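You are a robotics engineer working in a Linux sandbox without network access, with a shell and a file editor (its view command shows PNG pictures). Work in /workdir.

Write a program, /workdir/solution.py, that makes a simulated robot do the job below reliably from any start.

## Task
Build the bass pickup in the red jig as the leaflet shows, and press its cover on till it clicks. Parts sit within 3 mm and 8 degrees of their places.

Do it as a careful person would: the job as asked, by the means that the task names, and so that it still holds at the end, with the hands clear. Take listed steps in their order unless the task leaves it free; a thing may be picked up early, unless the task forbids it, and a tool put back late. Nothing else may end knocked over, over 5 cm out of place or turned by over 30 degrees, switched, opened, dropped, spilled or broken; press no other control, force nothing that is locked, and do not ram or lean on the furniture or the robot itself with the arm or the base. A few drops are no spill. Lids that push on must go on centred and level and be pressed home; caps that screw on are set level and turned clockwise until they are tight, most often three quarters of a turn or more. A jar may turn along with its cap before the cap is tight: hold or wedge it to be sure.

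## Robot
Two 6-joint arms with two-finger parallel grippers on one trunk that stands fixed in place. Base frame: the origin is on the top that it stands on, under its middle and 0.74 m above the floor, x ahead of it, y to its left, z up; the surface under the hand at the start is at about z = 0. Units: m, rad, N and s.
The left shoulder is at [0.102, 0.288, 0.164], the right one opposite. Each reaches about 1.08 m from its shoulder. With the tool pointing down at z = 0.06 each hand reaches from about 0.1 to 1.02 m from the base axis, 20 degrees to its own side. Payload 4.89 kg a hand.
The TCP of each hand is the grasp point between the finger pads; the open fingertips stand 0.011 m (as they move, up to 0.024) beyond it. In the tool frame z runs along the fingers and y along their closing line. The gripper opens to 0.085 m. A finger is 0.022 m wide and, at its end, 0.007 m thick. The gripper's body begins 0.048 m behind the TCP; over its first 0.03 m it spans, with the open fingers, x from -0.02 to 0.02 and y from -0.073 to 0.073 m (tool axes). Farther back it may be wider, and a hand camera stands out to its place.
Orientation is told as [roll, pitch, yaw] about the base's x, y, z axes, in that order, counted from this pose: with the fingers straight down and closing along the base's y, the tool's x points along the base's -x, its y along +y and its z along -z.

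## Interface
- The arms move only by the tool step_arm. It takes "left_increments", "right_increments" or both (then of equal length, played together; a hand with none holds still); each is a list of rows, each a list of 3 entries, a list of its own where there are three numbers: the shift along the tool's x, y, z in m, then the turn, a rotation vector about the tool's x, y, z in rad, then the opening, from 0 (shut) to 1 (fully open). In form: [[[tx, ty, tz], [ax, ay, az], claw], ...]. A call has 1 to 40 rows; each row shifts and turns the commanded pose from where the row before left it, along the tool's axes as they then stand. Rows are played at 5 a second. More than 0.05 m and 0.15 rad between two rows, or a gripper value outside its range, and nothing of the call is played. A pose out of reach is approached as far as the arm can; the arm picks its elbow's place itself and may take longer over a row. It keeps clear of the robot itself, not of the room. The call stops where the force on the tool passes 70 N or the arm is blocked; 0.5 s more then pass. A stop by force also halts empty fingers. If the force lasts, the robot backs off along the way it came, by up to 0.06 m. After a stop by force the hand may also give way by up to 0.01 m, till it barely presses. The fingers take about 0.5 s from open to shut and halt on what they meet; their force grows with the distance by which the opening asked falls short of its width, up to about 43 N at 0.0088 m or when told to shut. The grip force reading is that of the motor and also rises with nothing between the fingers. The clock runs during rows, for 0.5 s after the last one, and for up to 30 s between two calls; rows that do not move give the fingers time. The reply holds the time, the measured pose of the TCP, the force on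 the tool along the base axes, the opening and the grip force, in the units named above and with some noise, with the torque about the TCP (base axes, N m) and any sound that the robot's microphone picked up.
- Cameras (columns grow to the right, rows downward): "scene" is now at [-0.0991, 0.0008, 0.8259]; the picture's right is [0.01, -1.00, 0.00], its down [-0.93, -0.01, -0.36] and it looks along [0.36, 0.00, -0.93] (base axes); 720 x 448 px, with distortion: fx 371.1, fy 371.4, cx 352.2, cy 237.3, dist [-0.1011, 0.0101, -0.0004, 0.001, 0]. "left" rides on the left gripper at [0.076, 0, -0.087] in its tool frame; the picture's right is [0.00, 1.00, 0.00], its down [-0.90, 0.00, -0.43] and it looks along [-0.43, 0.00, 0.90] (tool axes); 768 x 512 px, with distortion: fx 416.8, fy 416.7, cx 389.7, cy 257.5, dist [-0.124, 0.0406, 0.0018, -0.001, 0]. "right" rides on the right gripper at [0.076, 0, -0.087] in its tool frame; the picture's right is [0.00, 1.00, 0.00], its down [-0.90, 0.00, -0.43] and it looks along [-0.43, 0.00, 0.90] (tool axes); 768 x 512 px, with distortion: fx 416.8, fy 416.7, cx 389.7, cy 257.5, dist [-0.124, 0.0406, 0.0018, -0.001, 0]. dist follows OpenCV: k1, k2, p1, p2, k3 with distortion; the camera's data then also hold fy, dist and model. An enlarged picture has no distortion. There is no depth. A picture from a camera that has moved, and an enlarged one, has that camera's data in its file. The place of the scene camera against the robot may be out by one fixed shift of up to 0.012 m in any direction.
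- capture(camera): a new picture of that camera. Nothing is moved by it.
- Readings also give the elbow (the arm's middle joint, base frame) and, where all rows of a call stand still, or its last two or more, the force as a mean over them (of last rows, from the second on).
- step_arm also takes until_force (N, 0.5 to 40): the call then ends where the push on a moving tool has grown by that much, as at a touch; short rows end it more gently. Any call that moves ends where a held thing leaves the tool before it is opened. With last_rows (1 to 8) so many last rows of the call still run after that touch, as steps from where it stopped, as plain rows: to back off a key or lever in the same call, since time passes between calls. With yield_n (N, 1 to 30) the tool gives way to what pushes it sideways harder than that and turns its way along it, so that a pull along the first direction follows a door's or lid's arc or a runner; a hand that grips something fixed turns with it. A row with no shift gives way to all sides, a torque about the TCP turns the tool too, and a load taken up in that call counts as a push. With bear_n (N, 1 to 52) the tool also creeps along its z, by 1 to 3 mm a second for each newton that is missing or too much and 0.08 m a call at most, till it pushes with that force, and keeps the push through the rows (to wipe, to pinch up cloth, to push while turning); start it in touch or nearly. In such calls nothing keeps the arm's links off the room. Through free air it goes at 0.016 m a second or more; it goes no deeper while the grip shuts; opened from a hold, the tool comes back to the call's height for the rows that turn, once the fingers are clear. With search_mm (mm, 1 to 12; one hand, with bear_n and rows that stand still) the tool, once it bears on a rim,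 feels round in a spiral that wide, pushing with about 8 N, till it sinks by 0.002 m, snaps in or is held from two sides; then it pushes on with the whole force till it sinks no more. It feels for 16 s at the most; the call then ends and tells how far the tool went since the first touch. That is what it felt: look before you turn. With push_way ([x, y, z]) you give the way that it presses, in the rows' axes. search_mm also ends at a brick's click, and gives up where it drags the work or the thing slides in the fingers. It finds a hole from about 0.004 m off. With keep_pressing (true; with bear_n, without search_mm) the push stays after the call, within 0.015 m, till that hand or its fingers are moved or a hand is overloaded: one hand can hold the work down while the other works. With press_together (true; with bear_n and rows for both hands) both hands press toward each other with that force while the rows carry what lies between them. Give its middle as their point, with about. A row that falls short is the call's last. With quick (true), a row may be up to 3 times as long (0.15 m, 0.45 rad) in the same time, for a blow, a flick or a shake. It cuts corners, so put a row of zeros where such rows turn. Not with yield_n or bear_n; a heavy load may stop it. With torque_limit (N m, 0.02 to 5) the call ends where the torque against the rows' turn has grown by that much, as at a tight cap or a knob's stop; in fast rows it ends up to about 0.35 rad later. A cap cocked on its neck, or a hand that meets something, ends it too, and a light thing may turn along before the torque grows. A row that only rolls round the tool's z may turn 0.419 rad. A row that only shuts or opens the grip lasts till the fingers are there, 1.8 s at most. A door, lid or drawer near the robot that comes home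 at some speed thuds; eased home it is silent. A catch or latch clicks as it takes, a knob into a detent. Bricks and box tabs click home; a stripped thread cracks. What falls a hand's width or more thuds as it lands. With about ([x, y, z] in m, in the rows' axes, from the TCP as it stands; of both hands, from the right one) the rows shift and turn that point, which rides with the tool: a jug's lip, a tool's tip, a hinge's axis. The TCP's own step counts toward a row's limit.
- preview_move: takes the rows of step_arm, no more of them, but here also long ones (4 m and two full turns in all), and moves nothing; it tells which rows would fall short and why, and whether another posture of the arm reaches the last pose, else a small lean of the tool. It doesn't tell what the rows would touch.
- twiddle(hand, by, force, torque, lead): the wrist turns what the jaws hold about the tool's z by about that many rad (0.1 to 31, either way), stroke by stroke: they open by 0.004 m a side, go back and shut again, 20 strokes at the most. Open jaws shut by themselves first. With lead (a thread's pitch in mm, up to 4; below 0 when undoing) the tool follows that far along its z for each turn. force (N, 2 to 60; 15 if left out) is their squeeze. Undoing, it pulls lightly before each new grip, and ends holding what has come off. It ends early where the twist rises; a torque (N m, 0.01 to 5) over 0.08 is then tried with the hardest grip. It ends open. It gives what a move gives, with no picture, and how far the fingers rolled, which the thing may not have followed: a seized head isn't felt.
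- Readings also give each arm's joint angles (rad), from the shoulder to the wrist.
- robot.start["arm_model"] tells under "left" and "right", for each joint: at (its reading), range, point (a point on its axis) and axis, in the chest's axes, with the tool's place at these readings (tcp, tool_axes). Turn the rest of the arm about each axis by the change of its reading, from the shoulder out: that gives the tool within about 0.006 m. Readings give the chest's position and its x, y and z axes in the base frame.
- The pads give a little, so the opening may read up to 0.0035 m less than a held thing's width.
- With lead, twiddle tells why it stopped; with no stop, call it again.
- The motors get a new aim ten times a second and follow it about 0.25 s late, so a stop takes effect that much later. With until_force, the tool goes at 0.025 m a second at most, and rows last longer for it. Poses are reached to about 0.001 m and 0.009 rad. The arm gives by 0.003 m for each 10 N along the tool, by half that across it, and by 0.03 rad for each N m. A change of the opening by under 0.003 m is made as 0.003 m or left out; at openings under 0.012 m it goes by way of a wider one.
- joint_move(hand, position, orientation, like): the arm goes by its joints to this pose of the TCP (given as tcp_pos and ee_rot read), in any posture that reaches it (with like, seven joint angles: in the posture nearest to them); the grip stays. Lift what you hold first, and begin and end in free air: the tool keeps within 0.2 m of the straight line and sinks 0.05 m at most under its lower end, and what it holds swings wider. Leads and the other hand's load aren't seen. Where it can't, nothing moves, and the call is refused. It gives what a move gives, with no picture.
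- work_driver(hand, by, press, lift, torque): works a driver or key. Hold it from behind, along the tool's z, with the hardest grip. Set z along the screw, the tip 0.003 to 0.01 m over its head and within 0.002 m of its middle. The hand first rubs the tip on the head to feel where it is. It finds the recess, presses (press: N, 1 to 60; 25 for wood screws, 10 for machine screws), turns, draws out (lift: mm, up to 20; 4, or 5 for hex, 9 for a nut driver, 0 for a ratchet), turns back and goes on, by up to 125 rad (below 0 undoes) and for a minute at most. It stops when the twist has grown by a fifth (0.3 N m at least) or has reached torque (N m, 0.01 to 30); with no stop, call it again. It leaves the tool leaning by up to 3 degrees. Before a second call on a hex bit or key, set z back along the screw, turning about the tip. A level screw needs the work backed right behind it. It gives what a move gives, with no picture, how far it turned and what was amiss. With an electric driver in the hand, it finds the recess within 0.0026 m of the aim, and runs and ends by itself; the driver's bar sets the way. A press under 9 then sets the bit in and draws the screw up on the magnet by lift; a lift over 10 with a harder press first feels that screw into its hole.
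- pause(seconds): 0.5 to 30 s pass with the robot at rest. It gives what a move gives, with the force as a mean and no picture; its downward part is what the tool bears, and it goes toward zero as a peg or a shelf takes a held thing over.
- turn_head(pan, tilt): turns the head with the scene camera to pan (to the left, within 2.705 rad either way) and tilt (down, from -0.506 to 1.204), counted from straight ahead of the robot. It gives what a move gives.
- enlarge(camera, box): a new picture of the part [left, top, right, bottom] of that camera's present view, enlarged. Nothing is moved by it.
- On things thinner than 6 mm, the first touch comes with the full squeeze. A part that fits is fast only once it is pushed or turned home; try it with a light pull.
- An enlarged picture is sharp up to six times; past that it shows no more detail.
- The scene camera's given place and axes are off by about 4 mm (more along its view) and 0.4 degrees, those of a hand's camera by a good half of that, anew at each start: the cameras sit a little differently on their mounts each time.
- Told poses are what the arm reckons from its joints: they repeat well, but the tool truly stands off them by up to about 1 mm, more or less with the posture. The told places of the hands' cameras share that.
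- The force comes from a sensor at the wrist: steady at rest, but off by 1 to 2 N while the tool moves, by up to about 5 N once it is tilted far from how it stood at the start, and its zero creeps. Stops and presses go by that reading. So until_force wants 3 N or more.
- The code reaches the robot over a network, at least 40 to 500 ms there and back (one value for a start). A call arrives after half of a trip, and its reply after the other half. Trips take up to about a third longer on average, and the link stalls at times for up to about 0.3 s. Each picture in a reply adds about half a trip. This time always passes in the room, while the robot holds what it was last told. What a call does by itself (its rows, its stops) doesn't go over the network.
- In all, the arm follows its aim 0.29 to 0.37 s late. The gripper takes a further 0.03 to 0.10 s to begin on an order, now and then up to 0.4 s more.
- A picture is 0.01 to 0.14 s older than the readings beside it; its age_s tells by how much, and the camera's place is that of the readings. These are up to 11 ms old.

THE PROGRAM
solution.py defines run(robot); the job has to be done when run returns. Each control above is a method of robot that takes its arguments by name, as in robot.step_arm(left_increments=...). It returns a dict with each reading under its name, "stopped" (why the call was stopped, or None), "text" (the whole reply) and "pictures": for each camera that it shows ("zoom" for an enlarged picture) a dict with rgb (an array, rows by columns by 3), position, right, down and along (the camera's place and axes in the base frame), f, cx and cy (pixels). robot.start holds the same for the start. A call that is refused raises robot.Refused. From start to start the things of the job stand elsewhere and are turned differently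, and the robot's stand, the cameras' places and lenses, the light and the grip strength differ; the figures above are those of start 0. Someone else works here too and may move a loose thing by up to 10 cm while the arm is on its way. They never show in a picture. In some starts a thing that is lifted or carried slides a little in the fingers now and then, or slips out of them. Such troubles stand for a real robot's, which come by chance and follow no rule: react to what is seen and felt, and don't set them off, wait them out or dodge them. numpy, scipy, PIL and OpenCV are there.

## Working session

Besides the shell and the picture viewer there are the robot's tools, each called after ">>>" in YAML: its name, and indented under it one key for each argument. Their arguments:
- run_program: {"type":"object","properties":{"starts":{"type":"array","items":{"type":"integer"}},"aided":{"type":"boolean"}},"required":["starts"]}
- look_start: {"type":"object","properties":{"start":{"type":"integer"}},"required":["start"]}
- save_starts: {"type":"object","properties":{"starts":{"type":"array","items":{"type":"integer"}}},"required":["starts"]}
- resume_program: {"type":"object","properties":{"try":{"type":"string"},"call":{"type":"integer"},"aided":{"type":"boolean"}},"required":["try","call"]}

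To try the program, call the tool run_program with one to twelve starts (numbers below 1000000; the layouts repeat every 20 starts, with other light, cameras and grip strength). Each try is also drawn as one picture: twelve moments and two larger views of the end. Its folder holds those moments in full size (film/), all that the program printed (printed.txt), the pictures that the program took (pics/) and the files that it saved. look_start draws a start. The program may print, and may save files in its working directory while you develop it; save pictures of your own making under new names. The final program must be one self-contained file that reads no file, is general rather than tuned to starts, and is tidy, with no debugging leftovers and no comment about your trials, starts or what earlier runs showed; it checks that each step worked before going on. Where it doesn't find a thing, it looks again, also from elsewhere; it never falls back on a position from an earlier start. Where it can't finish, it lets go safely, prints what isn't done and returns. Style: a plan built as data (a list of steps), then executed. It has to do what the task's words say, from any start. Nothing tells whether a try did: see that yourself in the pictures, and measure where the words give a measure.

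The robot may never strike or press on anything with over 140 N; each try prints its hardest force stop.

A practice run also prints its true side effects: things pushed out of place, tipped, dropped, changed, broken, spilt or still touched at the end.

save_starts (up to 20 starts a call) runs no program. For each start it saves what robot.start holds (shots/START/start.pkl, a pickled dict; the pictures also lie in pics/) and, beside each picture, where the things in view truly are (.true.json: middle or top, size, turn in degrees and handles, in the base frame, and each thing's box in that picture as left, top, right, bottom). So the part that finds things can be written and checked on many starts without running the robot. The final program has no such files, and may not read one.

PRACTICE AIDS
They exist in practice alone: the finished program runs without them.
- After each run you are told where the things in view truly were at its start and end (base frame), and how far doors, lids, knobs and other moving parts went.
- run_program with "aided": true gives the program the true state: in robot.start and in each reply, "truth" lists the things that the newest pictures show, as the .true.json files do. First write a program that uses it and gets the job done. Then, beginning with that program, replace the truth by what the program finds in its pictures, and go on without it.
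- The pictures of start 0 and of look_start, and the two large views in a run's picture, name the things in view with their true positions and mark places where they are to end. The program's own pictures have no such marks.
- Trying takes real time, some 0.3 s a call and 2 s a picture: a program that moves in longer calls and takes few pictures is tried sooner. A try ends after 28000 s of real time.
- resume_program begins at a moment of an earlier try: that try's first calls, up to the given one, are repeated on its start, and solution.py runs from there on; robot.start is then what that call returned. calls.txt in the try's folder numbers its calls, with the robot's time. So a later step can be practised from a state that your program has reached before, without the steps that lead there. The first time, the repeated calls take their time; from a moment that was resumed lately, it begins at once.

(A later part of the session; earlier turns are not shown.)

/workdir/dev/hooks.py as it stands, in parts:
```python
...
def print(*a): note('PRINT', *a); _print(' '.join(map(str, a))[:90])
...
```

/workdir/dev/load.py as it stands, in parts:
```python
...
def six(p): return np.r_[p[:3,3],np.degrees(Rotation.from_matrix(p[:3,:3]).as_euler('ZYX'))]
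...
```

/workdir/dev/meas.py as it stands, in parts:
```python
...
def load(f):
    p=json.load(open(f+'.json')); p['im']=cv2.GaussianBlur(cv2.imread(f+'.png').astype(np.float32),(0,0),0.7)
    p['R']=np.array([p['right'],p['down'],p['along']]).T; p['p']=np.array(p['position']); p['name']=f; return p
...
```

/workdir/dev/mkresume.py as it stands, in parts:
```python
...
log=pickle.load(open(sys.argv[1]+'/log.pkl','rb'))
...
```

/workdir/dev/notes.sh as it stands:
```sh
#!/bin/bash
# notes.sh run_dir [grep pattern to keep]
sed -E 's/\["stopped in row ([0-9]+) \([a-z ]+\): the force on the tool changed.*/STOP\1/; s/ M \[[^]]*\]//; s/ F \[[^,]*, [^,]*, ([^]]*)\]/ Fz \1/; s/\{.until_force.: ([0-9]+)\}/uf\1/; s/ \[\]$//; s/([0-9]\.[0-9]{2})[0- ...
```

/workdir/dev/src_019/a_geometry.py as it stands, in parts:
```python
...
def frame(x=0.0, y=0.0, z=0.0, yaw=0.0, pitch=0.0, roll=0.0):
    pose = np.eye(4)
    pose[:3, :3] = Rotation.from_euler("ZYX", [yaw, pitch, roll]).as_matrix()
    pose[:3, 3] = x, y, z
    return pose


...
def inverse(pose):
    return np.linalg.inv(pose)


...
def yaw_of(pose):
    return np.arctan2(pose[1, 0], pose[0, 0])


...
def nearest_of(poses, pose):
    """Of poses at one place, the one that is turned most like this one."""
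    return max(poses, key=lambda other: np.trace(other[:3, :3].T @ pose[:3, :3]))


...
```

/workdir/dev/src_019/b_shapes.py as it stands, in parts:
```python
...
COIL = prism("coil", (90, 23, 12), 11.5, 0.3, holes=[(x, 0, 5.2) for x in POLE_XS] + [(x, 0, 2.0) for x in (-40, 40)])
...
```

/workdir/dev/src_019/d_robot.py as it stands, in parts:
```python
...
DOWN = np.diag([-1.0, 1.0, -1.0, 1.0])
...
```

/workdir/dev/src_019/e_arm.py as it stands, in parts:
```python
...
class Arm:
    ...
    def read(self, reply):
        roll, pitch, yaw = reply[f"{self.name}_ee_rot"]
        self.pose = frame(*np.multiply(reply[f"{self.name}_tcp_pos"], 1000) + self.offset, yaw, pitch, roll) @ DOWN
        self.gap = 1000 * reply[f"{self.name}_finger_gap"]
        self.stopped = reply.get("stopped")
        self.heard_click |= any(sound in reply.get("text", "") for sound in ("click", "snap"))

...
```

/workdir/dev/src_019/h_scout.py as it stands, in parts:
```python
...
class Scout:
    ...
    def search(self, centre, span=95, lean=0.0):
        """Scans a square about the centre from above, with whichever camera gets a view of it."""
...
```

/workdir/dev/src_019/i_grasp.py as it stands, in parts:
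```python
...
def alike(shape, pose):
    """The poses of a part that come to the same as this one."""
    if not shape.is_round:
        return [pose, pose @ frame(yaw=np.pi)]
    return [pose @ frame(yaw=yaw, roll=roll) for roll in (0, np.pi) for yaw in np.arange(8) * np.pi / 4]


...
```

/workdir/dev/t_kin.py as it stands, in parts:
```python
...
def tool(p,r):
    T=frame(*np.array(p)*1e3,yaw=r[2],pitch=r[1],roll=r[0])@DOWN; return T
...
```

```bash
cd /workdir && export OMP_NUM_THREADS=1; for s in 41 47 44 49; do echo "## $s"; W=150 dev/notes.sh runs/019_start$s | sed -n '/STEP rear coil/,/STEP pole piece 1 into the front/p' | awk '/refit_load|line_up|approach|SETBACK|PREVIEW/{if(z)print "   z:" z; z=""; print; next} /call uf3/{z=z " " $6}' | grep -v "fetch SET" | head -44; done; S=700 N=2 python3 dev/show.py runs/019_start41 f422 f425 f459 f462
```

```text
## 41
 241  410.0 approach True v50 coil [359.69,-133.71,15.06,90.06,0.0,0.0] 0.88 right w23 open35 tilt0 hold[0.0,0.0,24.28]
 250  421.2   fit 421 v 52 refit_load coil 0.84 [0.42,0.47,0.08,-0.0,0.05,-0.1]
 250  421.2   fit 422 v 52 refit_load coil 0.85 [0.42,0.0,0.08,-0.0,0.05,-0.13]
 250  421.2   fit 423 v 52 refit_load coil 0.84 [0.33,0.01,0.24,-0.01,-0.06,-0.11]
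 250  421.2   fit 424 v 52 refit_load coil 0.85 [0.5,0.0,-0.04,-0.0,0.15,-0.12]
 250  421.2   fit 425 v 52 line_up baseplate's pins 0.62 [-0.19,-0.64,-0.01,0.01,-0.0,-0.0]
   z: 0.0699 0.0707 0.0703 0.071 0.0708 0.0706 0.0709 0.0707 0.0705 0.0709 0.0711 0.0706 0.0708
 289  477.4 insert SETBACK the coil does not enter
 293  482.2   fit 426 v 53 refit_load coil 0.83 [-0.14,0.37,-0.14,0.0,-0.23,0.09]
 293  482.2   fit 427 v 53 refit_load coil 0.83 [-0.16,0.0,-0.13,0.0,-0.21,0.11]
 293  482.2   fit 428 v 53 refit_load coil 0.83 [-0.03,-0.0,-0.32,0.0,-0.14,0.1]
 293  482.2   fit 429 v 53 refit_load coil 0.83 [-0.22,0.0,-0.06,0.0,-0.3,0.11]
   z: 0.0393
 307  505.9 approach True v56 coil [349.78,-98.81,15.01,89.98,-0.0,0.0] 0.84 right w23 open35 tilt0 hold[0.0,0.0,24.28]
 316  516.9   fit 458 v 58 refit_load coil 0.85 [0.14,0.11,0.04,-0.01,-0.12,-0.11]
 316  516.9   fit 459 v 58 refit_load coil 0.85 [0.14,-0.0,0.04,-0.01,-0.13,-0.13]
 316  516.9   fit 460 v 58 refit_load coil 0.85 [0.06,-0.0,0.17,-0.01,-0.24,-0.13]
 316  516.9   fit 461 v 58 refit_load coil 0.85 [0.17,-0.01,0.01,-0.01,-0.14,-0.16]
 316  516.9   fit 462 v 58 line_up baseplate's pins 0.71 [-0.09,-0.44,-0.01,0.01,-0.0,0.01]
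## 47
 272  462.7 approach True v52 coil [352.5,-119.31,13.43,1.11,9.95,-1.01] 0.78 right w23 open35 tilt10 hold[10.0,0.0,20.78]
 280  476.3   fit 449 v 53 refit_load coil 0.79 [-0.28,0.64,-0.28,0.01,-0.27,0.2]
 280  476.3   fit 450 v 53 refit_load coil 0.79 [-0.25,0.02,-0.29,0.01,-0.31,0.23]
 280  476.3   fit 451 v 53 refit_load coil 0.79 [0.01,0.03,-0.82,0.0,0.04,0.21]
 280  476.3   fit 452 v 53 refit_load coil 0.78 [-0.35,0.02,-0.17,0.01,-0.4,0.22]
   z: 0.0346
 287  489.1 approach True v54 coil [309.49,-10.68,15.03,90.16,0.01,0.0] 0.85 right w23 open35 tilt0 hold[0.0,0.0,24.28]
 296  500.0   fit 463 v 56 refit_load coil 0.85 [-0.52,0.45,-0.32,0.01,-0.27,-0.05]
 296  500.0   fit 464 v 56 refit_load coil 0.85 [-0.53,0.0,-0.32,0.01,-0.27,-0.06]
 296  500.0   fit 465 v 56 refit_load coil 0.86 [-0.14,0.01,-0.93,0.0,0.11,-0.05]
 296  500.0   fit 466 v 56 refit_load coil 0.85 [-0.67,-0.0,-0.13,0.01,-0.43,-0.07]
 296  500.0   fit 467 v 56 line_up baseplate's pins 0.56 [-0.19,-0.2,-0.02,0.01,0.0,-0.1]
   z: 0.0697 0.0695 0.0691 0.0699 0.0699 0.0695 0.0731 0.0728 0.0736 0.0734 0.0734 0.073 0.0729
 335  552.4 insert SETBACK the coil does not enter
 339  557.3   fit 468 v 57 refit_load coil 0.40 [0.7,0.36,0.25,0.0,-0.39,-0.05]
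 339  557.3   fit 469 v 57 refit_load coil 0.42 [0.75,-0.04,0.28,-0.0,-0.57,-0.1]
 339  557.3   fit 470 v 57 refit_load coil 0.78 [0.13,-0.21,3.14,0.02,0.45,0.1]
 339  557.3   fit 471 v 57 refit_load coil 0.66 [2.16,-0.18,0.17,0.01,2.34,-0.02]
   z: 0.0416
 355  593.2 approach True v60 coil [309.49,-11.6,14.96,90.11,0.01,-0.0] 0.86 left w23 open35 tilt0 hold[0.0,0.0,24.28]
 364  604.3   fit 515 v 62 refit_load coil 0.80 [0.94,0.26,0.65,0.01,0.99,0.01]
 364  604.3   fit 516 v 62 refit_load coil 0.80 [0.94,0.0,0.66,0.01,1.0,0.02]
 364  604.3   fit 517 v 62 refit_load coil 0.84 [0.16,-0.05,1.96,0.01,0.21,-0.05]
 364  604.3   fit 518 v 62 refit_load coil 0.80 [1.36,0.03,0.15,0.01,1.74,0.07]
 364  604.3   fit 519 v 62 line_up baseplate's pins 0.66 [-0.02,-0.15,-0.0,0.0,-0.0,0.01]
## 44
 256  403.7 approach True v52 coil [360.28,-136.58,15.0,89.91,0.01,0.0] 0.88 right w23 open35 tilt0 hold[0.0,0.0,24.28]
 265  415.0   fit 436 v 54 refit_load coil 0.86 [-0.11,-0.25,-0.07,-0.01,-0.26,-0.02]
 265  415.0   fit 437 v 54 refit_load coil 0.86 [-0.11,-0.01,-0.07,-0.01,-0.26,-0.03]
 265  415.0   fit 438 v 54 refit_load coil 0.86 [-0.09,-0.01,-0.09,-0.0,-0.28,-0.03]
 265  415.0   fit 439 v 54 refit_load coil 0.86 [-0.17,-0.01,0.01,-0.0,-0.35,-0.03]
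 265  415.0   fit 440 v 54 line_up baseplate's pins 0.65 [0.0,0.3,0.01,-0.01,0.0,-0.03]
   z: 0.0693 0.0704 0.0703 0.0706 0.0691 0.0701 0.0702 0.0702 0.0704 0.0708 0.0707 0.0701 0.0702
 304  465.3 insert SETBACK the coil does not enter
 308  469.9   fit 441 v 55 refit_load coil 0.84 [-0.06,-0.07,0.05,-0.0,0.13,0.06]
 308  469.9   fit 442 v 55 refit_load coil 0.85 [-0.06,-0.01,0.05,-0.0,0.13,0.07]
 308  469.9   fit 443 v 55 refit_load coil 0.84 [-0.09,-0.01,0.12,-0.0,0.1,0.09]
 308  469.9   fit 444 v 55 refit_load coil 0.84 [-0.11,0.01,0.07,0.0,0.19,0.11]
   z: 0.0388
 322  492.3 approach True v58 coil [350.66,-101.9,14.88,89.92,0.02,0.0] 0.86 right w23 open35 tilt0 hold[0.0,0.0,24.28]
 330  503.6   fit 481 v 59 refit_load coil 0.83 [-0.23,-0.3,-0.07,0.01,0.05,0.02]
 330  503.6   fit 482 v 59 refit_load coil 0.83 [-0.23,-0.0,-0.07,0.01,0.05,0.02]
 330  503.6   fit 483 v 59 refit_load coil 0.83 [-0.14,-0.0,-0.25,0.01,0.23,0.02]
 330  503.6   fit 484 v 59 refit_load coil 0.83 [-0.38,-0.0,-0.0,0.01,0.18,0.03]
   z: 0.0389
 344  531.4 approach True v62 coil [351.05,-103.01,15.13,90.23,0.01,0.0] 0.82 right w23 open35 tilt0 hold[0.0,0.0,24.28]
 352  542.4   fit 530 v 63 refit_load coil 0.88 [0.05,0.79,-0.07,0.01,-0.11,0.05]
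 352  542.4   fit 531 v 63 refit_load coil 0.88 [0.05,-0.0,-0.07,0.01,-0.11,0.07]
 352  542.4   fit 532 v 63 refit_load coil 0.88 [0.09,-0.0,-0.14,0.01,-0.07,0.07]
 352  542.4   fit 533 v 63 refit_load coil 0.88 [0.05,-0.0,-0.06,0.01,-0.13,0.07]
   z: 0.0389
 366  568.1 approach True v66 coil [350.26,-100.8,15.08,90.02,0.0,-0.0] 0.86 right w23 open35 tilt11 hold[6.06,0.0,25.99]
 374  579.5   fit 569 v 67 refit_load coil 0.87 [0.04,-0.46,-0.02,0.01,0.01,0.07]
 374  579.5   fit 570 v 67 refit_load coil 0.87 [0.04,0.0,-0.01,0.01,0.02,0.08]
 374  579.5   fit 571 v 67 refit_load coil 0.87 [0.06,0.0,-0.06,0.01,0.04,0.08]
 374  579.5   fit 572 v 67 refit_load coil 0.87 [0.05,0.0,-0.03,0.01,0.03,0.08]
   z: 0.0409
 389  610.7 approach True v70 coil [351.4,-102.55,15.07,89.82,-0.02,0.0] 0.83 right w23 open35 tilt11 hold[6.06,-0.0,25.99]
 398  621.2   fit 621 v 72 refit_load coil 0.83 [0.4,0.68,-0.0,-0.01,-0.24,0.18]
 398  621.2   fit 622 v 72 refit_load coil 0.84 [0.41,0.0,-0.0,-0.0,-0.23,0.23]
 398  621.2   fit 623 v 72 refit_load coil 0.84 [0.35,-0.0,0.09,-0.0,-0.39,0.21]
 398  621.2   fit 624 v 72 refit_load coil 0.84 [0.51,-0.01,-0.09,-0.0,-0.24,0.21]
 398  621.2   fit 625 v 72 line_up baseplate's pins 0.61 [0.25,0.02,-0.0,-0.0,0.0,-0.09]
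## 49
 329  589.7 approach True v59 coil [353.67,-170.86,15.02,91.56,0.01,0.0] 0.89 right w23 open35 tilt0 hold[0.0,0.0,24.28]
 338  603.2   fit 499 v 61 refit_load coil 0.87 [0.26,1.01,0.17,0.01,0.09,-0.06]
 338  603.2   fit 500 v 61 refit_load coil 0.87 [0.28,-0.0,0.16,0.0,0.08,-0.09]
 338  603.2   fit 501 v 61 refit_load coil 0.88 [0.08,0.0,0.47,0.01,-0.12,-0.09]
 338  603.2   fit 502 v 61 refit_load coil 0.87 [0.37,-0.01,0.06,0.0,0.14,-0.1]
 338  603.2   fit 503 v 61 line_up baseplate's pins 0.60 [-0.51,0.38,0.01,-0.01,0.0,-0.22]
   z: 0.0707 0.0718 0.0711 0.0707 0.0719 0.0717 0.0719 0.0719 0.0717 0.0722 0.0719 0.0718 0.0717
 377  663.0 insert SETBACK the coil does not enter
 381  668.9   fit 504 v 62 refit_load coil 0.86 [0.04,-0.0,0.03,-0.0,0.04,0.04]
 381  668.9   fit 505 v 62 refit_load coil 0.86 [0.04,-0.0,0.03,-0.0,0.04,0.05]
 381  668.9   fit 506 v 62 refit_load coil 0.86 [0.01,-0.0,0.08,-0.0,0.02,0.05]
 381  668.9   fit 507 v 62 refit_load coil 0.86 [0.05,0.0,0.02,-0.0,0.06,0.05]
   z: 0.04
 398  701.7 approach False v66 coil [349.43,-159.86,15.0,89.95,0.0,0.0] 0.89 right w23 open35 tilt0 hold[0.0,0.0,24.28]
 402  711.4 approach True v67 coil [421.69,-154.93,15.06,95.84,-0.0,0.0] 0.91 right w23 open35 tilt0 hold[0.0,0.0,24.28]
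 411  724.6   fit 588 v 69 refit_load coil 0.84 [0.62,0.97,0.23,-0.01,0.04,-0.23]
 411  724.6   fit 589 v 69 refit_load coil 0.86 [0.65,-0.04,0.21,-0.01,0.03,-0.38]
 411  724.6   fit 590 v 69 refit_load coil 0.85 [0.3,-0.01,0.75,-0.01,-0.35,-0.32]
 411  724.6   fit 591 v 69 refit_load coil 0.86 [0.81,-0.03,0.0,-0.01,0.18,-0.36]
 411  724.6   fit 592 v 69 line_up baseplate's pins 0.65 [-0.54,0.35,0.0,-0.0,0.0,-0.23]
   z: 0.0708 0.0714 0.0707 0.0707 0.0715 0.0714 0.0717 0.0712 0.0712 0.0719 0.0714 0.0715 0.0716
 450  786.0 insert SETBACK the coil does not enter
 454  791.2   fit 593 v 70 refit_load coil 0.85 [-0.28,0.08,-0.12,0.0,-0.06,0.13]
 454  791.2   fit 594 v 70 refit_load coil 0.85 [-0.28,-0.0,-0.12,0.0,-0.07,0.17]
 454  791.2   fit 595 v 70 refit_load coil 0.85 [-0.12,0.0,-0.4,0.0,0.13,0.15]
 454  791.2   fit 596 v 70 refit_load coil 0.85 [-0.35,0.0,-0.03,0.0,-0.14,0.17]
   z: 0.0401
 468  818.2 approach True v73 coil [349.17,-99.65,15.02,89.85,0.0,0.0] 0.88 right w23 open35 tilt0 hold[0.0,0.0,24.28]
 477  830.3   fit 650 v 75 refit_load coil 0.84 [0.16,0.89,-0.07,0.0,-0.38,-0.18]
 477  830.3   fit 651 v 75 refit_load coil 0.85 [0.17,-0.0,-0.07,-0.0,-0.39,-0.25]
 477  830.3   fit 652 v 75 refit_load coil 0.85 [0.18,-0.01,-0.06,-0.0,-0.47,-0.25]
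 477  830.3   fit 653 v 75 refit_load coil 0.85 [0.21,-0.01,-0.08,0.0,-0.48,-0.26]
 477  830.3   fit 654 v 75 line_up baseplate's pins 0.63 [-0.62,0.21,-0.01,-0.0,0.0,-0.25]
```

View /workdir/dev/m.png

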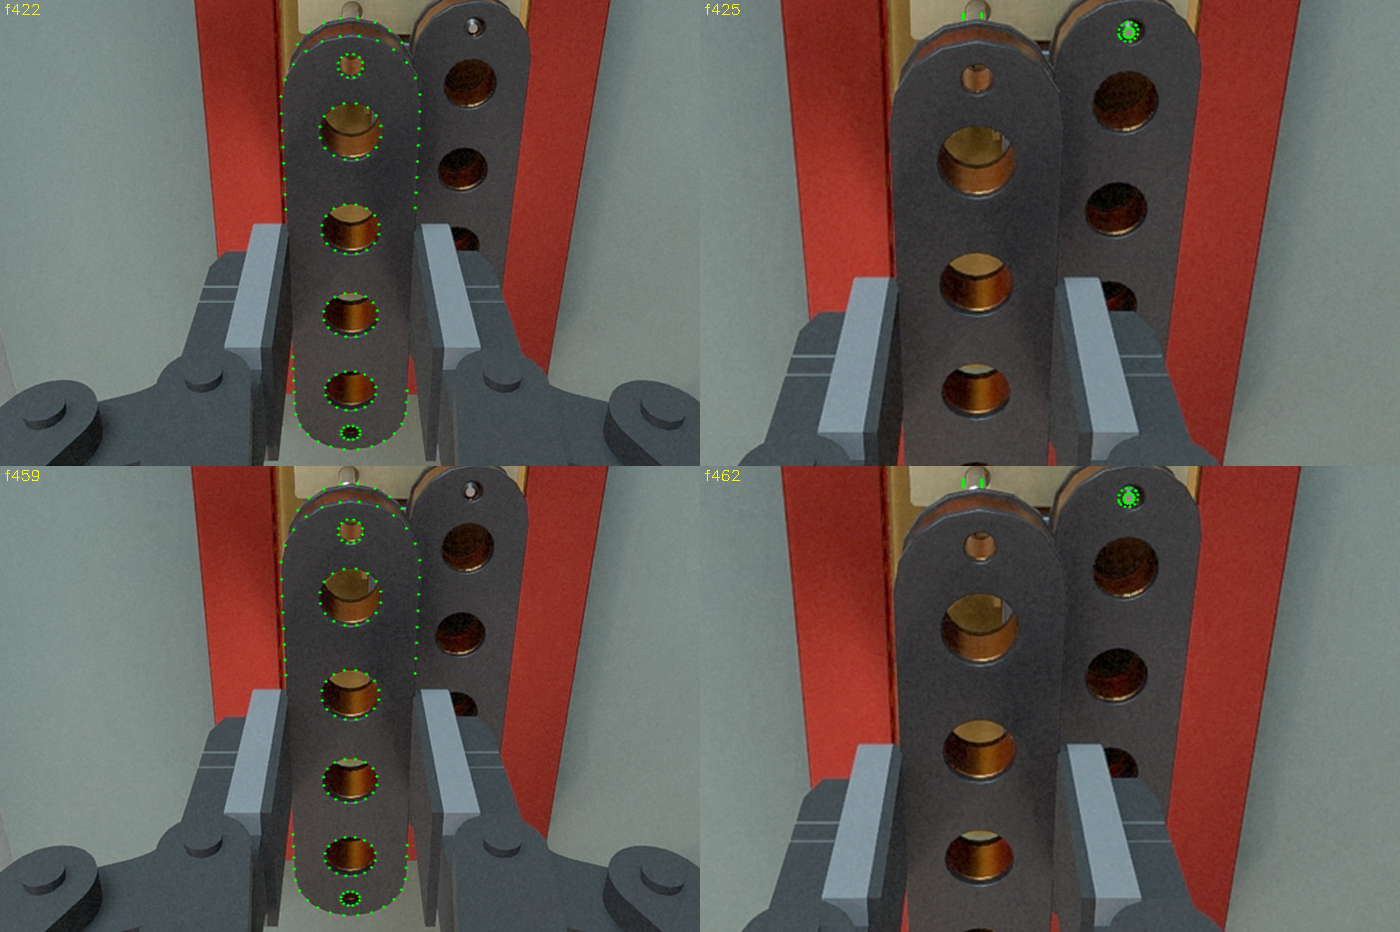

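```bash
cd /workdir && export OMP_NUM_THREADS=1; cat > dev/t_coil.py <<'E'
exec(open('/workdir/dev/load.py').read())
import re
for d in sorted(glob.glob('/workdir/runs/01[89]_start*')+glob.glob('/workdir/runs/02*_start*')):
    if not os.path.exists(d+'/log.pkl'): continue
    L=pickle.load(open(d+'/log.pkl','rb')); S=L.get('states',{})
    if 'pole piece 1 into the front coil' not in S: continue
    st=pickle.loads(S['pole piece 1 into the front coil']); F={t:st['parts'][i][1] for t,i in st['fitted']}
    plate=F['baseplate into the jig']; rel=lambda p:six(inverse(plate)@p)[[0,1,3]]
    out={}
    step=None
    for l in L['notes']:
        if '==== STEP' in l: step=l.split('STEP ')[1]
        m=re.search(r"call \{'until_force': 3\} z ([\d.]+)",l)
        if m and step and 'coil onto' in step: out.setdefault(step[:5],[]).append(('%.1f'%(float(m[1])*1e3))+('*' if 'stopped' in l else ''))
    f,r=rel(F['front coil onto its pins']),rel(F['rear coil onto its pins'])
    print(d[-11:],'front',f.round(1),'rear',r.round(1),'off',[round(a[0][2],1) for a in st['arms']],{k:' '.join(v[:7]) for k,v in out.items()})
E
python3 dev/t_coil.py; head -c 700 dev/layouts.json; cat dev/mkresume.py
```

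```text
{"0": [{"name": "brass baseplate", "centre": [0.285, 0.233, 0.027], "size": [0.096, 0.054, 0.02], "yaw": -87.0, "tilt": 0, "foot_top_z": [0.017, 0.038]}, {"name": "maple spacer", "centre": [0.192, 0.27, 0.02], "size": [0.01, 0.046, 0.006], "yaw": -90.0, "tilt": 0, "foot_top_z": [0.017, 0.023]}, {"name": "alnico bar", "centre": [0.19, 0.2, 0.02], "size": [0.068, 0.013, 0.006], "yaw": -90.0, "tilt": 0, "foot_top_z": [0.017, 0.023]}, {"name": "wound coil", "centre": [0.402, -0.11, 0.012], "size": [0.09, 0.023, 0.012], "yaw": 89.0, "tilt": 34, "foot_top_z": [0.0, 0.023]}, {"name": "wound coil", "centre": [0.31, -0.085, 0.015], "size": [0.09, 0.023, 0.012], "yaw": -90.0, "tilt": 0, "foot_top_z": # mkresume.py run_dir "step title prefix" [n_steps] -> dev/resume.py ; prints the call number to resume from
import pickle,sys,base64
log=pickle.load(open(sys.argv[1]+'/log.pkl','rb'))
title=[t for t in log['states'] if t.startswith(sys.argv[2])][0]; st=log['states'][title]
n=int(sys.argv[3]) if len(sys.argv)>3 else 99
open('/workdir/dev/resume.py','w').write(f'''
import base64
_ST = pickle.loads(base64.b64decode({base64.b64encode(st)!r}))
_prep = Builder.prepare
_PLAN = make_plan(); _first = [s.title for s in _PLAN].index({title!r})
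def make_plan(): return _PLAN[_first:_first + {n}]
_init = Builder.__init__
def _i(self, robot):
    robot.start = dict(robot.pause(seconds=0.5), pictures={{k: dict(a[4], rgb=np.zeros((512, 768, 3))) for k, a in zip(('left', 'right'), _ST['arms'])}})
    _init(self, robot)
Builder.__init__ = _i
def _prepare(s):
    b = s.bench; sh = {{x.name: x for x in STOCK}}
    b.jig, b.board, b.leaflet = _ST['jig'], _ST['board'], _ST['leaflet']
    b.parts = [Part(sh[p[0]], p[1], p[2], p[3]) for p in _ST['parts']]; b.tried = _ST.get('tried', [])
    s.fitted = {{next(x for x in _PLAN if x.title == t): b.parts[i] for t, i in _ST['fitted']}}
    for a, (off, err, aim, width, _) in zip(s.pilot.arms, _ST['arms']):
        a.shift_origin(off); a.lens_error = err; a.aim = aim; a.width = width
        if a.name == _ST['working']: s.pilot.working = a
Builder.prepare = _prepare
''')
print(title,'call',pickle.loads(st)['n'])Traceback (most recent call last):
  File "/workdir/dev/t_coil.py", line 12, in <module>
    if '==== STEP' in l: step=l.split('STEP ')[1]
                              ~~~~~~~~~~~~~~~~^^^
IndexError: list index out of range
```

```bash
cd /workdir && export OMP_NUM_THREADS=1; sed -i "s/step=l.split('STEP ')\[1\]/step=l.split('STEP')[1].strip()/" dev/t_coil.py; python3 dev/t_coil.py; grep -n "STEP$" -B2 -A3 runs/018*/notes.txt | head
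```

```text
018_start13 front [-0.2 12.1 -0. ] rear [ -0.4 -11.6  -0. ] off [np.float64(0.0), np.float64(0.0)] {'front': '65.4', 'rear ': '43.6* 69.8* 70.7* 70.6* 68.4'}
018_start15 front [-0.2 12.1 -0.2] rear [ -0.3 -12.   -0. ] off [np.float64(0.3), np.float64(0.2)] {'front': '65.2', 'rear ': '71.7'}
018_start16 front [-0.2 11.8 -0. ] rear [ -0.3 -11.9  -0.1] off [np.float64(0.1), np.float64(0.0)] {'front': '65.7', 'rear ': '72.6* 73.7* 73.3* 72.5* 69.4'}
/018_start2 front [-0.2 12.3  0. ] rear [ -0.2 -12.   -0.1] off [np.float64(0.4), np.float64(0.2)] {'front': '65.4', 'rear ': '69.8'}
/018_start4 front [ 0.6 11.9 -0.2] rear [ -0.3 -11.9  -0.1] off [np.float64(-0.1), np.float64(0.4)] {'front': '65.1', 'rear ': '35.7* 67.6'}
/018_start5 front [-0.2 12.1 -0. ] rear [ -0.  -11.5  -0.1] off [np.float64(-0.1), np.float64(0.1)] {'front': '65.8', 'rear ': '68.4'}
/018_start6 front [-0.9 11.7 -0.3] rear [ -0.7 -11.6   0.1] off [np.float64(0.8), np.float64(0.1)] {'front': '66.3', 'rear ': '70.7* 70.6* 70.5'}
/018_start8 front [ 0.1 11.7  0.1] rear [ -0.5 -11.4   0. ] off [np.float64(-0.1), np.float64(-0.2)] {'front': '65.3', 'rear ': '36.3* 68.7'}
019_start40 front [-0.5 11.9 -0.1] rear [ -0.3 -11.5  -0.1] off [np.float64(0.1), np.float64(0.1)] {'front': '66.7* 66.4* 67.4* 67.4* 64.9', 'rear ': '41.9* 68.7'}
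019_start41 front [-0.8 12.3 -0.2] rear [ -0.2 -11.3   0.1] off [np.float64(0.6), np.float64(0.0)] {'front': '65.6', 'rear ': '69.9* 70.7* 70.3* 71.0* 70.8* 70.6* 70.9*'}
019_start43 front [ 0.4 12.2 -0.3] rear [  0.5 -11.3  -0.2] off [np.float64(0.0), np.float64(0.4)] {'front': '65.6', 'rear ': '69.8* 70.5* 70.1* 68.0'}
019_start44 front [ 0.8 12.3  0.1] rear [  0.1 -12.3  -0.1] off [np.float64(-0.1), np.float64(0.6)] {'front': '35.3* 64.6', 'rear ': '69.3* 70.4* 70.3* 70.6* 69.1* 70.1* 70.2*'}
019_start45 front [ 0.3 11.7  0. ] rear [ -0.1 -12.   -0.2] off [np.float64(-0.1), np.float64(0.2)] {'front': '65.6', 'rear ': '69.9* 70.7* 70.6* 70.9* 68.8'}
019_start47 front [ 0.  11.6  0.1] rear [  0.3 -12.1   0.1] off [np.float64(0.0), np.float64(0.8)] {'front': '64.6', 'rear ': '34.6* 69.7* 69.5* 69.1* 69.9* 69.9* 69.5*'}
019_start48 front [ 0.3 12.1 -0.1] rear [ -0.  -11.8  -0.2] off [np.float64(-0.1), np.float64(-0.2)] {'front': '66.3', 'rear ': '35.8* 68.9'}
019_start49 front [ 0.8 12.9 -0.2] rear [  0.2 -11.2  -0.5] off [np.float64(0.0), np.float64(-0.6)] {'front': '64.7', 'rear ': '70.7* 71.8* 71.1* 70.7* 71.9* 71.7* 71.9*'}
019_start50 front [-0.5 12.1 -0.2] rear [ -0.9 -11.9  -0.1] off [np.float64(-0.1), np.float64(-0.1)] {'front': '66.5', 'rear ': '69.6'}
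019_start51 front [ 0.2 11.3  0.3] rear [  -0.8  -11.8 -179.9] off [np.float64(0.5), np.float64(0.1)] {'front': '66.4* 65.0', 'rear ': '68.8'}
019_start52 front [ 0.5 12.1 -0.1] rear [ -0.2 -11.8  -0.2] off [np.float64(0.2), np.float64(0.3)] {'front': '66.1', 'rear ': '69.4* 69.8'}
019_start53 front [ 0.6 11.9 -0.1] rear [ -0.2 -11.8   0.1] off [np.float64(-0.2), np.float64(0.2)] {'front': '43.0* 65.7', 'rear ': '70.4* 71.4* 70.4* 71.5* 68.3'}
```

```bash
cd /workdir && cat > solution.py <<'E'
def run(robot):
    def show(tag, r):
        print(tag, r['time_s'], r['right_tcp_pos'], r['right_wrist_force'], r['right_finger_gap'], r.get('stopped'), [l for l in r.get('text','').split('\n') if not l.startswith(('left','right','time_s','chest','head'))])
    show('start', robot.start)
    g = (23 - 6) / 85.2
    still = [[0,0,0],[0,0,0],g]
    r = robot.step_arm(right_increments=[still]*3, bear_n=10, search_mm=3); show('search', r)
    robot.enlarge(camera='right', box=[200,100,560,340])
E
W=120 dev/notes.sh runs/019_start44 | sed -n '/STEP rear coil/,$p' | grep -m2 "uf3"; W=120 dev/notes.sh runs/019_start49 | sed -n '/STEP rear coil/,$p' | grep -m2 uf3; sed -n 252,255p runs/019_start41/calls.txt | cut -c1-200
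```

```text
 267  419.0   call uf3 z 0.0693 Fz -0.6 gap 0.0228 STOP6
 270  422.7   call uf3 z 0.0704 Fz 0.5 gap 0.0228 STOP5
 340  607.9   call uf3 z 0.0707 Fz 0.0 gap 0.0227 STOP5
 343  612.6   call uf3 z 0.0718 Fz 2.1 gap 0.0227 STOP6
252 425.4 s step_arm
253 426.5 s step_arm
254 427.7 s step_arm
255 429.6 s step_arm
```

>>> resume_program:
  try: "019_start41"
  call: 252

```text
start 41: the program ran to its end; ended at 444 s after 2 calls; force stops 0; side effects: bj coil0 is still touched; bj coil1 is still touched; picture: runs/020_start41/film.png
truly, at the start (base frame, m): brass baseplate middle [0.325, 0.215, 0.027], turned -90.0 degrees; maple spacer middle [0.242, 0.265, 0.02], turned -90.0 degrees; maple spacer middle [0.242, 0.22, 0.02], turned -90.0 degrees; alnico bar middle [0.24, 0.15, 0.02], turned -90.0 degrees; wound coil middle [0.415, -0.135, 0.015], turned -90.0 degrees; wound coil middle [0.36, -0.135, 0.015], turned -90.0 degrees; pickup cover middle [0.412, 0.215, 0.02], turned -90.0 degrees; pickup leaflet middle [0.568, 0.071, 0.133], turned -90.0 degrees; yellow duster middle [0.432, -0.408, 0.022], its own corners [[0.554, -0.389, 0.021], [0.492, -0.414, 0.0], [0.324, -0.392, 0.002], [0.299, -0.414, 0.025]], 20% lying open; pickup jig middle [0.33, 0.04, 0.016], turned -90.0 degrees; pickup job board middle [0.33, 0.04, 0.009], turned -90.0 degrees; orange t-shirt middle [0.479, 0.483, 0.037], its own corners (two of the hem, then the upper outer ends) [[0.488, 0.566, 0.002], [0.505, 0.475, 0.002], [0.377, 0.465, 0.001], [0.553, 0.54, 0.001]], the middle of its top edge [0.415, 0.387, 0.002], 17% lying open
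truly, at the end (base frame, m): brass baseplate middle [0.329, 0.035, 0.03], turned -90.0 degrees; maple spacer middle [0.329, -0.005, 0.026], turned -91.0 degrees; alnico bar middle [0.33, 0.035, 0.026], turned -90.0 degrees; wound coil middle [0.318, 0.035, 0.035], turned -90.0 degrees; wound coil middle [0.342, 0.035, 0.041], turned -91.0 degrees; pole piece middle [0.224, -0.036, 0.02], turned 24.0 degrees; pickup cover middle [0.412, 0.215, 0.02], turned -90.0 degrees; pickup jig middle [0.329, 0.034, 0.016], turned -90.0 degrees; pickup job board middle [0.33, 0.04, 0.009], turned -90.0 degrees; pickup leaflet middle [0.568, 0.071, 0.133], turned -90.0 degrees; orange t-shirt middle [0.479, 0.483, 0.037], its own corners (two of the hem, then the upper outer ends) [[0.488, 0.566, 0.002], [0.505, 0.475, 0.002], [0.377, 0.465, 0.001], [0.553, 0.54, 0.001]], the middle of its top edge [0.415, 0.387, 0.002], 17% lying open
start 425.4 [0.3425, 0.0406, 0.0698] [-0.5, -0.4, 0.3] 0.0227 stopped in row 6 (right hand): the force on the tool changed by as much as was asked; the commanded pose now lies on the row's line, as far along as the tool got ["stopped in row 6 (right hand): the force on the tool changed by as much as was asked; the commanded pose now lies on the row's line, as far along as the tool got"]
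search 443.3 [0.3415, 0.0367, 0.0647] [-3.3, 1.0, 8.5] 0.0227 None ['the right tool went since the first touch: [-0.0007, -0.004, 0.0]']
```

```bash
cd /workdir && export OMP_NUM_THREADS=1; cat > dev/t_peck.py <<'E'
exec(open('/workdir/dev/load.py').read())
import re
for d in sys.argv[1:]:
    L=pickle.load(open('/workdir/runs/'+d+'/log.pkl','rb')); calls={n:(k,o) for n,k,o in L['calls']}; step=''; tool=None
    for l in L['notes']:
        if '==== STEP' in l: step=l.split('STEP')[1].strip(); tool=None
        if 'SETBACK' in l: tool=None
        if 'coil onto' not in step: continue
        m=re.search(r'fit (\d+) v (\d+) line_up',l)
        if m:
            k=int(m[1]); V=L['views'][int(m[2])]; held=L['fits'][k-3]['pose']; sup=L['fits'][k]['pose']
            seat=nearest_of(alike(COIL,sup@frame(0,12 if 'front' in step else -12,13.25)),held); tool=seat@inverse(held)@V['tool']; side=V['arm']
            print(d,step,side,'cam dir',tool[:2,0].round(1),'seat yaw %.2f'%np.degrees(yaw_of(seat)),'jig yaw %.2f'%np.degrees(yaw_of(L['fits'][k-5]['pose'])))
        m=re.match(r" *(\d+) .*call \{'until_force': 3\}",l)
        if m and tool is not None:
            o=calls[int(m[1])][1]; r,p,y=o[side+'_ee_rot']; P=frame(*np.multiply(o[side+'_tcp_pos'],1000)+V['offset'],y,p,r)@DOWN
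            rv=np.degrees(Rotation.from_matrix(P[:3,:3]@tool[:3,:3].T).as_rotvec())
            print('    ',(P-tool)[:3,3].round(1),rv.round(2),'*' if o['stopped'] else 'IN')
E
python3 dev/t_peck.py 019_start41 019_start49 019_start45
```

```text
019_start41 front coil onto its pins right cam dir [-0. -1.] seat yaw 90.00 jig yaw 90.07
     [0.1 0.1 9.7] [ 0.01  0.12 -0.02] IN
019_start41 rear coil onto its pins right cam dir [ 0. -1.] seat yaw 90.15 jig yaw 90.09
     [ 0.   0.  10.5] [0.05 0.01 0.16] *
     [ 1.2  0.  11.3] [ 0.17 -0.11 -0.18] *
     [-0.2  1.2 10.9] [-0.23  0.01 -0.12] *
     [-1.1  0.4 11.6] [0.11 0.01 0.28] *
     [ 0.3 -1.1 11.4] [ 0.17  0.01 -0.24] *
     [ 1.6 -0.3 11.2] [0.17 0.01 0.28] *
     [ 1.8  1.3 11.5] [-0.35  0.12 -0.24] *
     [-0.1  1.6 11.3] [-0.01  0.01  0.28] *
     [-0.7  2.  11.1] [ 0.05  0.01 -0.24] *
     [-2.3  0.1 11.5] [0.05 0.01 0.28] *
     [-1.4 -1.4 11.7] [ 0.05  0.01 -0.24] *
     [ 0.2 -1.9 11.2] [-0.   -0.11  0.16] *
     [ 1.3 -1.4 11.4] [-0.18  0.01 -0.12] *
019_start41 rear coil onto its pins right cam dir [ 0. -1.] seat yaw 90.18 jig yaw 90.10
     [-0.4  0.4  9.5] [-0.28  0.12  0.08] IN
019_start49 front coil onto its pins left cam dir [-0. -1.] seat yaw 89.41 jig yaw 89.72
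     [-0.4  0.2  8.9] [ 0.22 -0.12 -0.02] IN
019_start49 rear coil onto its pins right cam dir [-0. -1.] seat yaw 89.32 jig yaw 89.67
     [ 0.2 -0.3 10.6] [-0.07  0.11  0.15] *
     [ 1.6 -0.1 11.7] [-0.07  0.11 -0.3 ] *
     [ 0.2  1.1 11. ] [-0.08 -0.4   0.21] *
     [-0.6  0.2 10.6] [-0.07 -0.   -0.19] *
     [-0.4 -1.  11.8] [-0.07 -0.    0.15] *
     [ 1.7  0.3 11.6] [-0.07 -0.   -0.3 ] *
     [ 2.1  1.4 11.8] [-0.07 -0.    0.21] *
     [-0.3  2.2 11.8] [ 0.45  0.1  -0.36] *
     [-1.   1.  11.6] [-0.07  0.11  0.15] *
     [-1.8  0.3 12.1] [0.04 0.11 0.15] *
     [-1.  -1.9 11.8] [ 0.04 -0.    0.15] *
     [ 0.  -1.8 11.7] [ 0.04 -0.   -0.3 ] *
     [ 1.3 -1.1 11.6] [ 0.04 -0.    0.15] *
019_start49 rear coil onto its pins right cam dir [-0. -1.] seat yaw 89.32 jig yaw 89.68
     [-0.1 -0.2 10.6] [ 0.21 -0.11  0.27] *
     [ 0.5  0.2 11.2] [-0.37 -0.1  -0.25] *
     [-0.1  1.  10.5] [ 0.1   0.41 -0.25] *
     [-1.1 -0.2 10.5] [ 0.09 -0.11  0.27] *
     [-0.1 -0.9 11.3] [ 0.03 -0.11 -0.25] *
     [ 1.8  0.1 11.2] [ 0.09 -0.11  0.21] *
     [ 1.1  1.4 11.5] [-0.31 -0.1  -0.25] *
     [ 0.6  2.4 11. ] [0.1  0.41 0.27] *
     [-1.3  1.4 11. ] [ 0.09 -0.11  0.27] *
     [-2.2  0.4 11.7] [-0.26 -0.22 -0.25] *
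     [-1.1 -1.8 11.2] [0.15 0.29 0.27] *
     [-0.1 -1.9 11.3] [ 0.15 -0.17 -0.25] *
     [ 1.2 -1.  11.4] [-0.2  -0.16  0.15] *
019_start49 rear coil onto its pins right cam dir [-0. -1.] seat yaw 89.28 jig yaw 89.66
     [-0.   0.2  9.8] [ 0.04  0.   -0.16] IN
019_start45 front coil onto its pins right cam dir [0. 1.] seat yaw 89.86 jig yaw 89.75
     [-0.3 -0.3 10.2] [ 0.04 -0.    0.1 ] IN
019_start45 rear coil onto its pins right cam dir [0. 1.] seat yaw 89.83 jig yaw 89.72
     [-0.  -0.1 11. ] [-0.22  0.29  0.26] *
     [ 1.1  0.2 11.8] [ 0.06 -0.12 -0.25] *
     [ 0.1  1.4 11.7] [ 0.06 -0.12  0.26] *
     [-0.9 -0.  12. ] [-0.16  0.34 -0.19] *
     [-0.3 -1.2  9.9] [ 0.18 -0.12  0.26] IN
```

```bash
cd /workdir && cat > dev/x_wig.py <<'E'
import numpy as np
MODE='A'
def run(robot):
    def show(tag, r):
        print(tag, r['time_s'], r['right_tcp_pos'], r['right_ee_rot'], r['right_wrist_force'], r['right_finger_gap'], r.get('stopped'), [l for l in r.get('text','').split('\n') if not l.startswith(('left','right','time_s','chest','head'))])
    g = (23 - 6) / 85.2
    still = [[0,0,0],[0,0,0],g]
    if MODE=='A':
        for f in (4,6,8):
            r = robot.step_arm(right_increments=[still]*6, bear_n=f, push_way=[0,0,1]); show(f'bear{f}', r)
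    else:
        a=np.arange(8)*np.pi/4; P=np.r_[np.zeros((3,3)),np.c_[1e-3*np.cos(a),1e-3*np.sin(a),0.01*np.cos(2*a)],np.zeros((3,3))]; D=np.diff(P,axis=0)
        r = robot.step_arm(right_increments=[[[d[0],d[1],0],[0,0,d[2]],g] for d in D.tolist()], bear_n=4, push_way=[0,0,1]); show('wig', r)
E
cp dev/x_wig.py solution.py
```

```text
(no output)
```

>>> resume_program:
  try: "019_start41"
  call: 252

```text
start 41: the program ran to its end; ended at 431 s after 3 calls; force stops 0; side effects: bj coil0 is still touched; bj coil1 is still touched; picture: runs/021_start41/film.png
truly, at the start (base frame, m): brass baseplate middle [0.325, 0.215, 0.027], turned -90.0 degrees; maple spacer middle [0.242, 0.265, 0.02], turned -90.0 degrees; maple spacer middle [0.242, 0.22, 0.02], turned -90.0 degrees; alnico bar middle [0.24, 0.15, 0.02], turned -90.0 degrees; wound coil middle [0.415, -0.135, 0.015], turned -90.0 degrees; wound coil middle [0.36, -0.135, 0.015], turned -90.0 degrees; pickup cover middle [0.412, 0.215, 0.02], turned -90.0 degrees; pickup leaflet middle [0.568, 0.071, 0.133], turned -90.0 degrees; yellow duster middle [0.432, -0.408, 0.022], its own corners [[0.554, -0.389, 0.021], [0.492, -0.414, 0.0], [0.324, -0.392, 0.002], [0.299, -0.414, 0.025]], 20% lying open; pickup jig middle [0.33, 0.04, 0.016], turned -90.0 degrees; pickup job board middle [0.33, 0.04, 0.009], turned -90.0 degrees; orange t-shirt middle [0.479, 0.483, 0.037], its own corners (two of the hem, then the upper outer ends) [[0.488, 0.566, 0.002], [0.505, 0.475, 0.002], [0.377, 0.465, 0.001], [0.553, 0.54, 0.001]], the middle of its top edge [0.415, 0.387, 0.002], 17% lying open
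truly, at the end (base frame, m): brass baseplate middle [0.33, 0.039, 0.03], turned -90.0 degrees; maple spacer middle [0.33, -0.001, 0.026], turned -90.0 degrees; alnico bar middle [0.33, 0.04, 0.026], turned -89.0 degrees; wound coil middle [0.318, 0.039, 0.035], turned -90.0 degrees; wound coil middle [0.342, 0.039, 0.041], turned -90.0 degrees; pole piece middle [0.224, -0.036, 0.02], turned 24.0 degrees; pickup cover middle [0.412, 0.215, 0.02], turned -90.0 degrees; pickup jig middle [0.33, 0.04, 0.016], turned -90.0 degrees; pickup job board middle [0.33, 0.04, 0.009], turned -90.0 degrees; pickup leaflet middle [0.568, 0.071, 0.133], turned -90.0 degrees; orange t-shirt middle [0.479, 0.483, 0.037], its own corners (two of the hem, then the upper outer ends) [[0.488, 0.566, 0.002], [0.505, 0.475, 0.002], [0.377, 0.465, 0.001], [0.553, 0.54, 0.001]], the middle of its top edge [0.415, 0.387, 0.002], 17% lying open
bear4 427.3 [0.3421, 0.0406, 0.0652] [-0.002, -0.004, 1.576] [0.1, 0.0, 0.2] 0.0227 None []
bear6 429.3 [0.3422, 0.0409, 0.0648] [0.002, -0.002, 1.574] [-0.4, -0.5, 5.9] 0.0227 None []
bear8 431.3 [0.3423, 0.0411, 0.0647] [0.002, -0.002, 1.576] [-0.7, -1.2, 8.4] 0.0227 None []
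```

```bash
cd /workdir && sed "s/^MODE='A'/MODE='B'/" dev/x_wig.py > solution.py
```

```text
(no output)
```

>>> resume_program:
  try: "019_start41"
  call: 252

```text
start 41: the program ran to its end; ended at 429 s after 1 calls; force stops 0; side effects: bj coil0 is still touched; bj coil1 is still touched; picture: runs/022_start41/film.png
truly, at the start (base frame, m): brass baseplate middle [0.325, 0.215, 0.027], turned -90.0 degrees; maple spacer middle [0.242, 0.265, 0.02], turned -90.0 degrees; maple spacer middle [0.242, 0.22, 0.02], turned -90.0 degrees; alnico bar middle [0.24, 0.15, 0.02], turned -90.0 degrees; wound coil middle [0.415, -0.135, 0.015], turned -90.0 degrees; wound coil middle [0.36, -0.135, 0.015], turned -90.0 degrees; pickup cover middle [0.412, 0.215, 0.02], turned -90.0 degrees; pickup leaflet middle [0.568, 0.071, 0.133], turned -90.0 degrees; yellow duster middle [0.432, -0.408, 0.022], its own corners [[0.554, -0.389, 0.021], [0.492, -0.414, 0.0], [0.324, -0.392, 0.002], [0.299, -0.414, 0.025]], 20% lying open; pickup jig middle [0.33, 0.04, 0.016], turned -90.0 degrees; pickup job board middle [0.33, 0.04, 0.009], turned -90.0 degrees; orange t-shirt middle [0.479, 0.483, 0.037], its own corners (two of the hem, then the upper outer ends) [[0.488, 0.566, 0.002], [0.505, 0.475, 0.002], [0.377, 0.465, 0.001], [0.553, 0.54, 0.001]], the middle of its top edge [0.415, 0.387, 0.002], 17% lying open
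truly, at the end (base frame, m): brass baseplate middle [0.331, 0.039, 0.03], turned -90.0 degrees; maple spacer middle [0.33, -0.001, 0.026], turned -90.0 degrees; wound coil middle [0.319, 0.039, 0.035], turned -90.0 degrees; wound coil middle [0.343, 0.039, 0.041], turned -90.0 degrees; pole piece middle [0.224, -0.036, 0.02], turned 24.0 degrees; pickup cover middle [0.412, 0.215, 0.02], turned -90.0 degrees; pickup jig middle [0.33, 0.04, 0.016], turned -90.0 degrees; pickup job board middle [0.33, 0.04, 0.009], turned -90.0 degrees; pickup leaflet middle [0.568, 0.071, 0.133], turned -90.0 degrees; orange t-shirt middle [0.479, 0.483, 0.037], its own corners (two of the hem, then the upper outer ends) [[0.488, 0.566, 0.002], [0.505, 0.475, 0.002], [0.377, 0.465, 0.001], [0.553, 0.54, 0.001]], the middle of its top edge [0.415, 0.387, 0.002], 17% lying open
wig 428.7 [0.3426, 0.0414, 0.0648] [-0.002, 0.0, 1.572] [-1.0, -0.8, 4.9] 0.0227 None []
```

```bash
cd /workdir && export OMP_NUM_THREADS=1; W=330 dev/notes.sh runs/019_start44 | sed -n '/STEP rear coil/,/STEP pole piece 1 into the front/p' | grep -v "refit_load\|call uf" | sed -n '8,26p'; echo; W=330 dev/notes.sh runs/019_start40 | sed -n '/STEP pole piece 4 into the rear/,/STEP cover/p' | grep -v "refit_load\|call uf" | head -24
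```

```text
 312  476.2 set_down [350.54,-101.69,15.0,89.95,0.0,0.0]
 315  480.6   fit 445 v 56 check_jig jig 0.90 [0.58,-0.02,0.11,0.0,0.0,0.05]
 318  483.5 search [344.  37.  16.] (110,)  v57
 322  492.3 approach True v58 coil [350.66,-101.9,14.88,89.92,0.02,0.0] 0.86 right w23 open35 tilt0 hold[0.0,0.0,24.28]
 327  500.3 take gap 22.8
 327  500.3 fetch SETBACK there is no way to carry the coil
 327  500.3 PRINT rear coil onto its pins: there is no way to carry the coil
 334  510.4 set_down [350.54,-101.69,15.0,89.95,0.0,0.0]
 337  514.7   fit 485 v 60 check_jig jig 0.91 [-0.01,0.05,0.12,0.0,0.0,0.0]
 340  517.8 search [ 351. -102.   16.] (110,)  v61
 344  531.4 approach True v62 coil [351.05,-103.01,15.13,90.23,0.01,0.0] 0.82 right w23 open35 tilt0 hold[0.0,0.0,24.28]
 349  539.0 take gap 22.8
 349  539.0 fetch SETBACK there is no way to carry the coil
 349  539.0 PRINT rear coil onto its pins: there is no way to carry the coil
 356  549.0 set_down [350.54,-101.69,15.0,89.95,0.0,0.0]
 359  551.9   fit 534 v 64 check_jig jig 0.89 [-0.13,0.14,0.02,0.01,0.01,-0.03]
 362  555.2 search [ 351. -103.   16.] (110,)  v65
 366  568.1 approach True v66 coil [350.26,-100.8,15.08,90.02,0.0,-0.0] 0.86 right w23 open35 tilt11 hold[6.06,0.0,25.99]
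 371  576.2 take gap 22.8

 457  771.0 ==== STEP pole piece 4 into the rear coil
 461  784.3 approach True v92 pole piece [153.32,9.36,4.85,-0.93,89.99,-0.43] 0.70 right w9.5 open21.5 tilt0 hold[-20.3,0.0,-4.0]
 466  792.5 take gap 9.2
 467  794.9   call {} z 0.0539 Fz -0.1 gap 0.0036 ['stopped in row 8 (right hand): the held thing left the tool; the commanded pose is now the measured one']
 467  794.9 set_down SETBACK there is no way to carry the pole piece
 467  794.9 fetch SETBACK there is no way to carry the pole piece
 467  794.9 PRINT pole piece 4 into the rear coil: there is no way to carry the pole piece
 472  809.3   fit 531 v 93 check_jig jig 0.87 [-0.13,-0.16,-0.01,0.0,0.01,-0.16]
 475  812.6 search [196.  49.  16.] (110,)  v94
 479  828.1 approach True v95 pole piece [189.25,40.1,13.9,-179.11,90.0,-179.01] 0.83 left w9.5 open21.5 tilt34 hold[-22.29,-0.0,12.56]
 484  837.1 take gap 9.2
 491  851.1 set_down [200.36,129.52,20.0,90.03,0.0,0.0]
 495  861.4 approach True v97 pole piece [200.54,129.63,19.98,-0.0,0.01,0.01] 0.85 left w9.5 open21.5 tilt0 hold[0.0,0.0,24.15]
 500  869.4 take gap 9.2
 503  872.2   fit 606 v 98 follow_jig jig 0.86 [0.17,0.28,-0.27,-0.04,0.0,0.03]
 504  872.2   fit 611 v 99 line_up coil 0.84 [0.51,-0.31,-0.01,-0.0,0.0,0.15]
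 512  886.9 height_felt 0.33
 515  890.5   fit 612 v 100 follow_jig jig 0.88 [0.23,-0.15,-0.14,-0.03,-0.01,-0.05]
 516  890.5   fit 613 v 101 is_in_seat pole piece 0.88 [0.92,0.79,0.01,-0.0,0.0,-0.0]
 516  890.5 is_in_seat True
 516  890.5 ==== STEP cover on till it clicks
```

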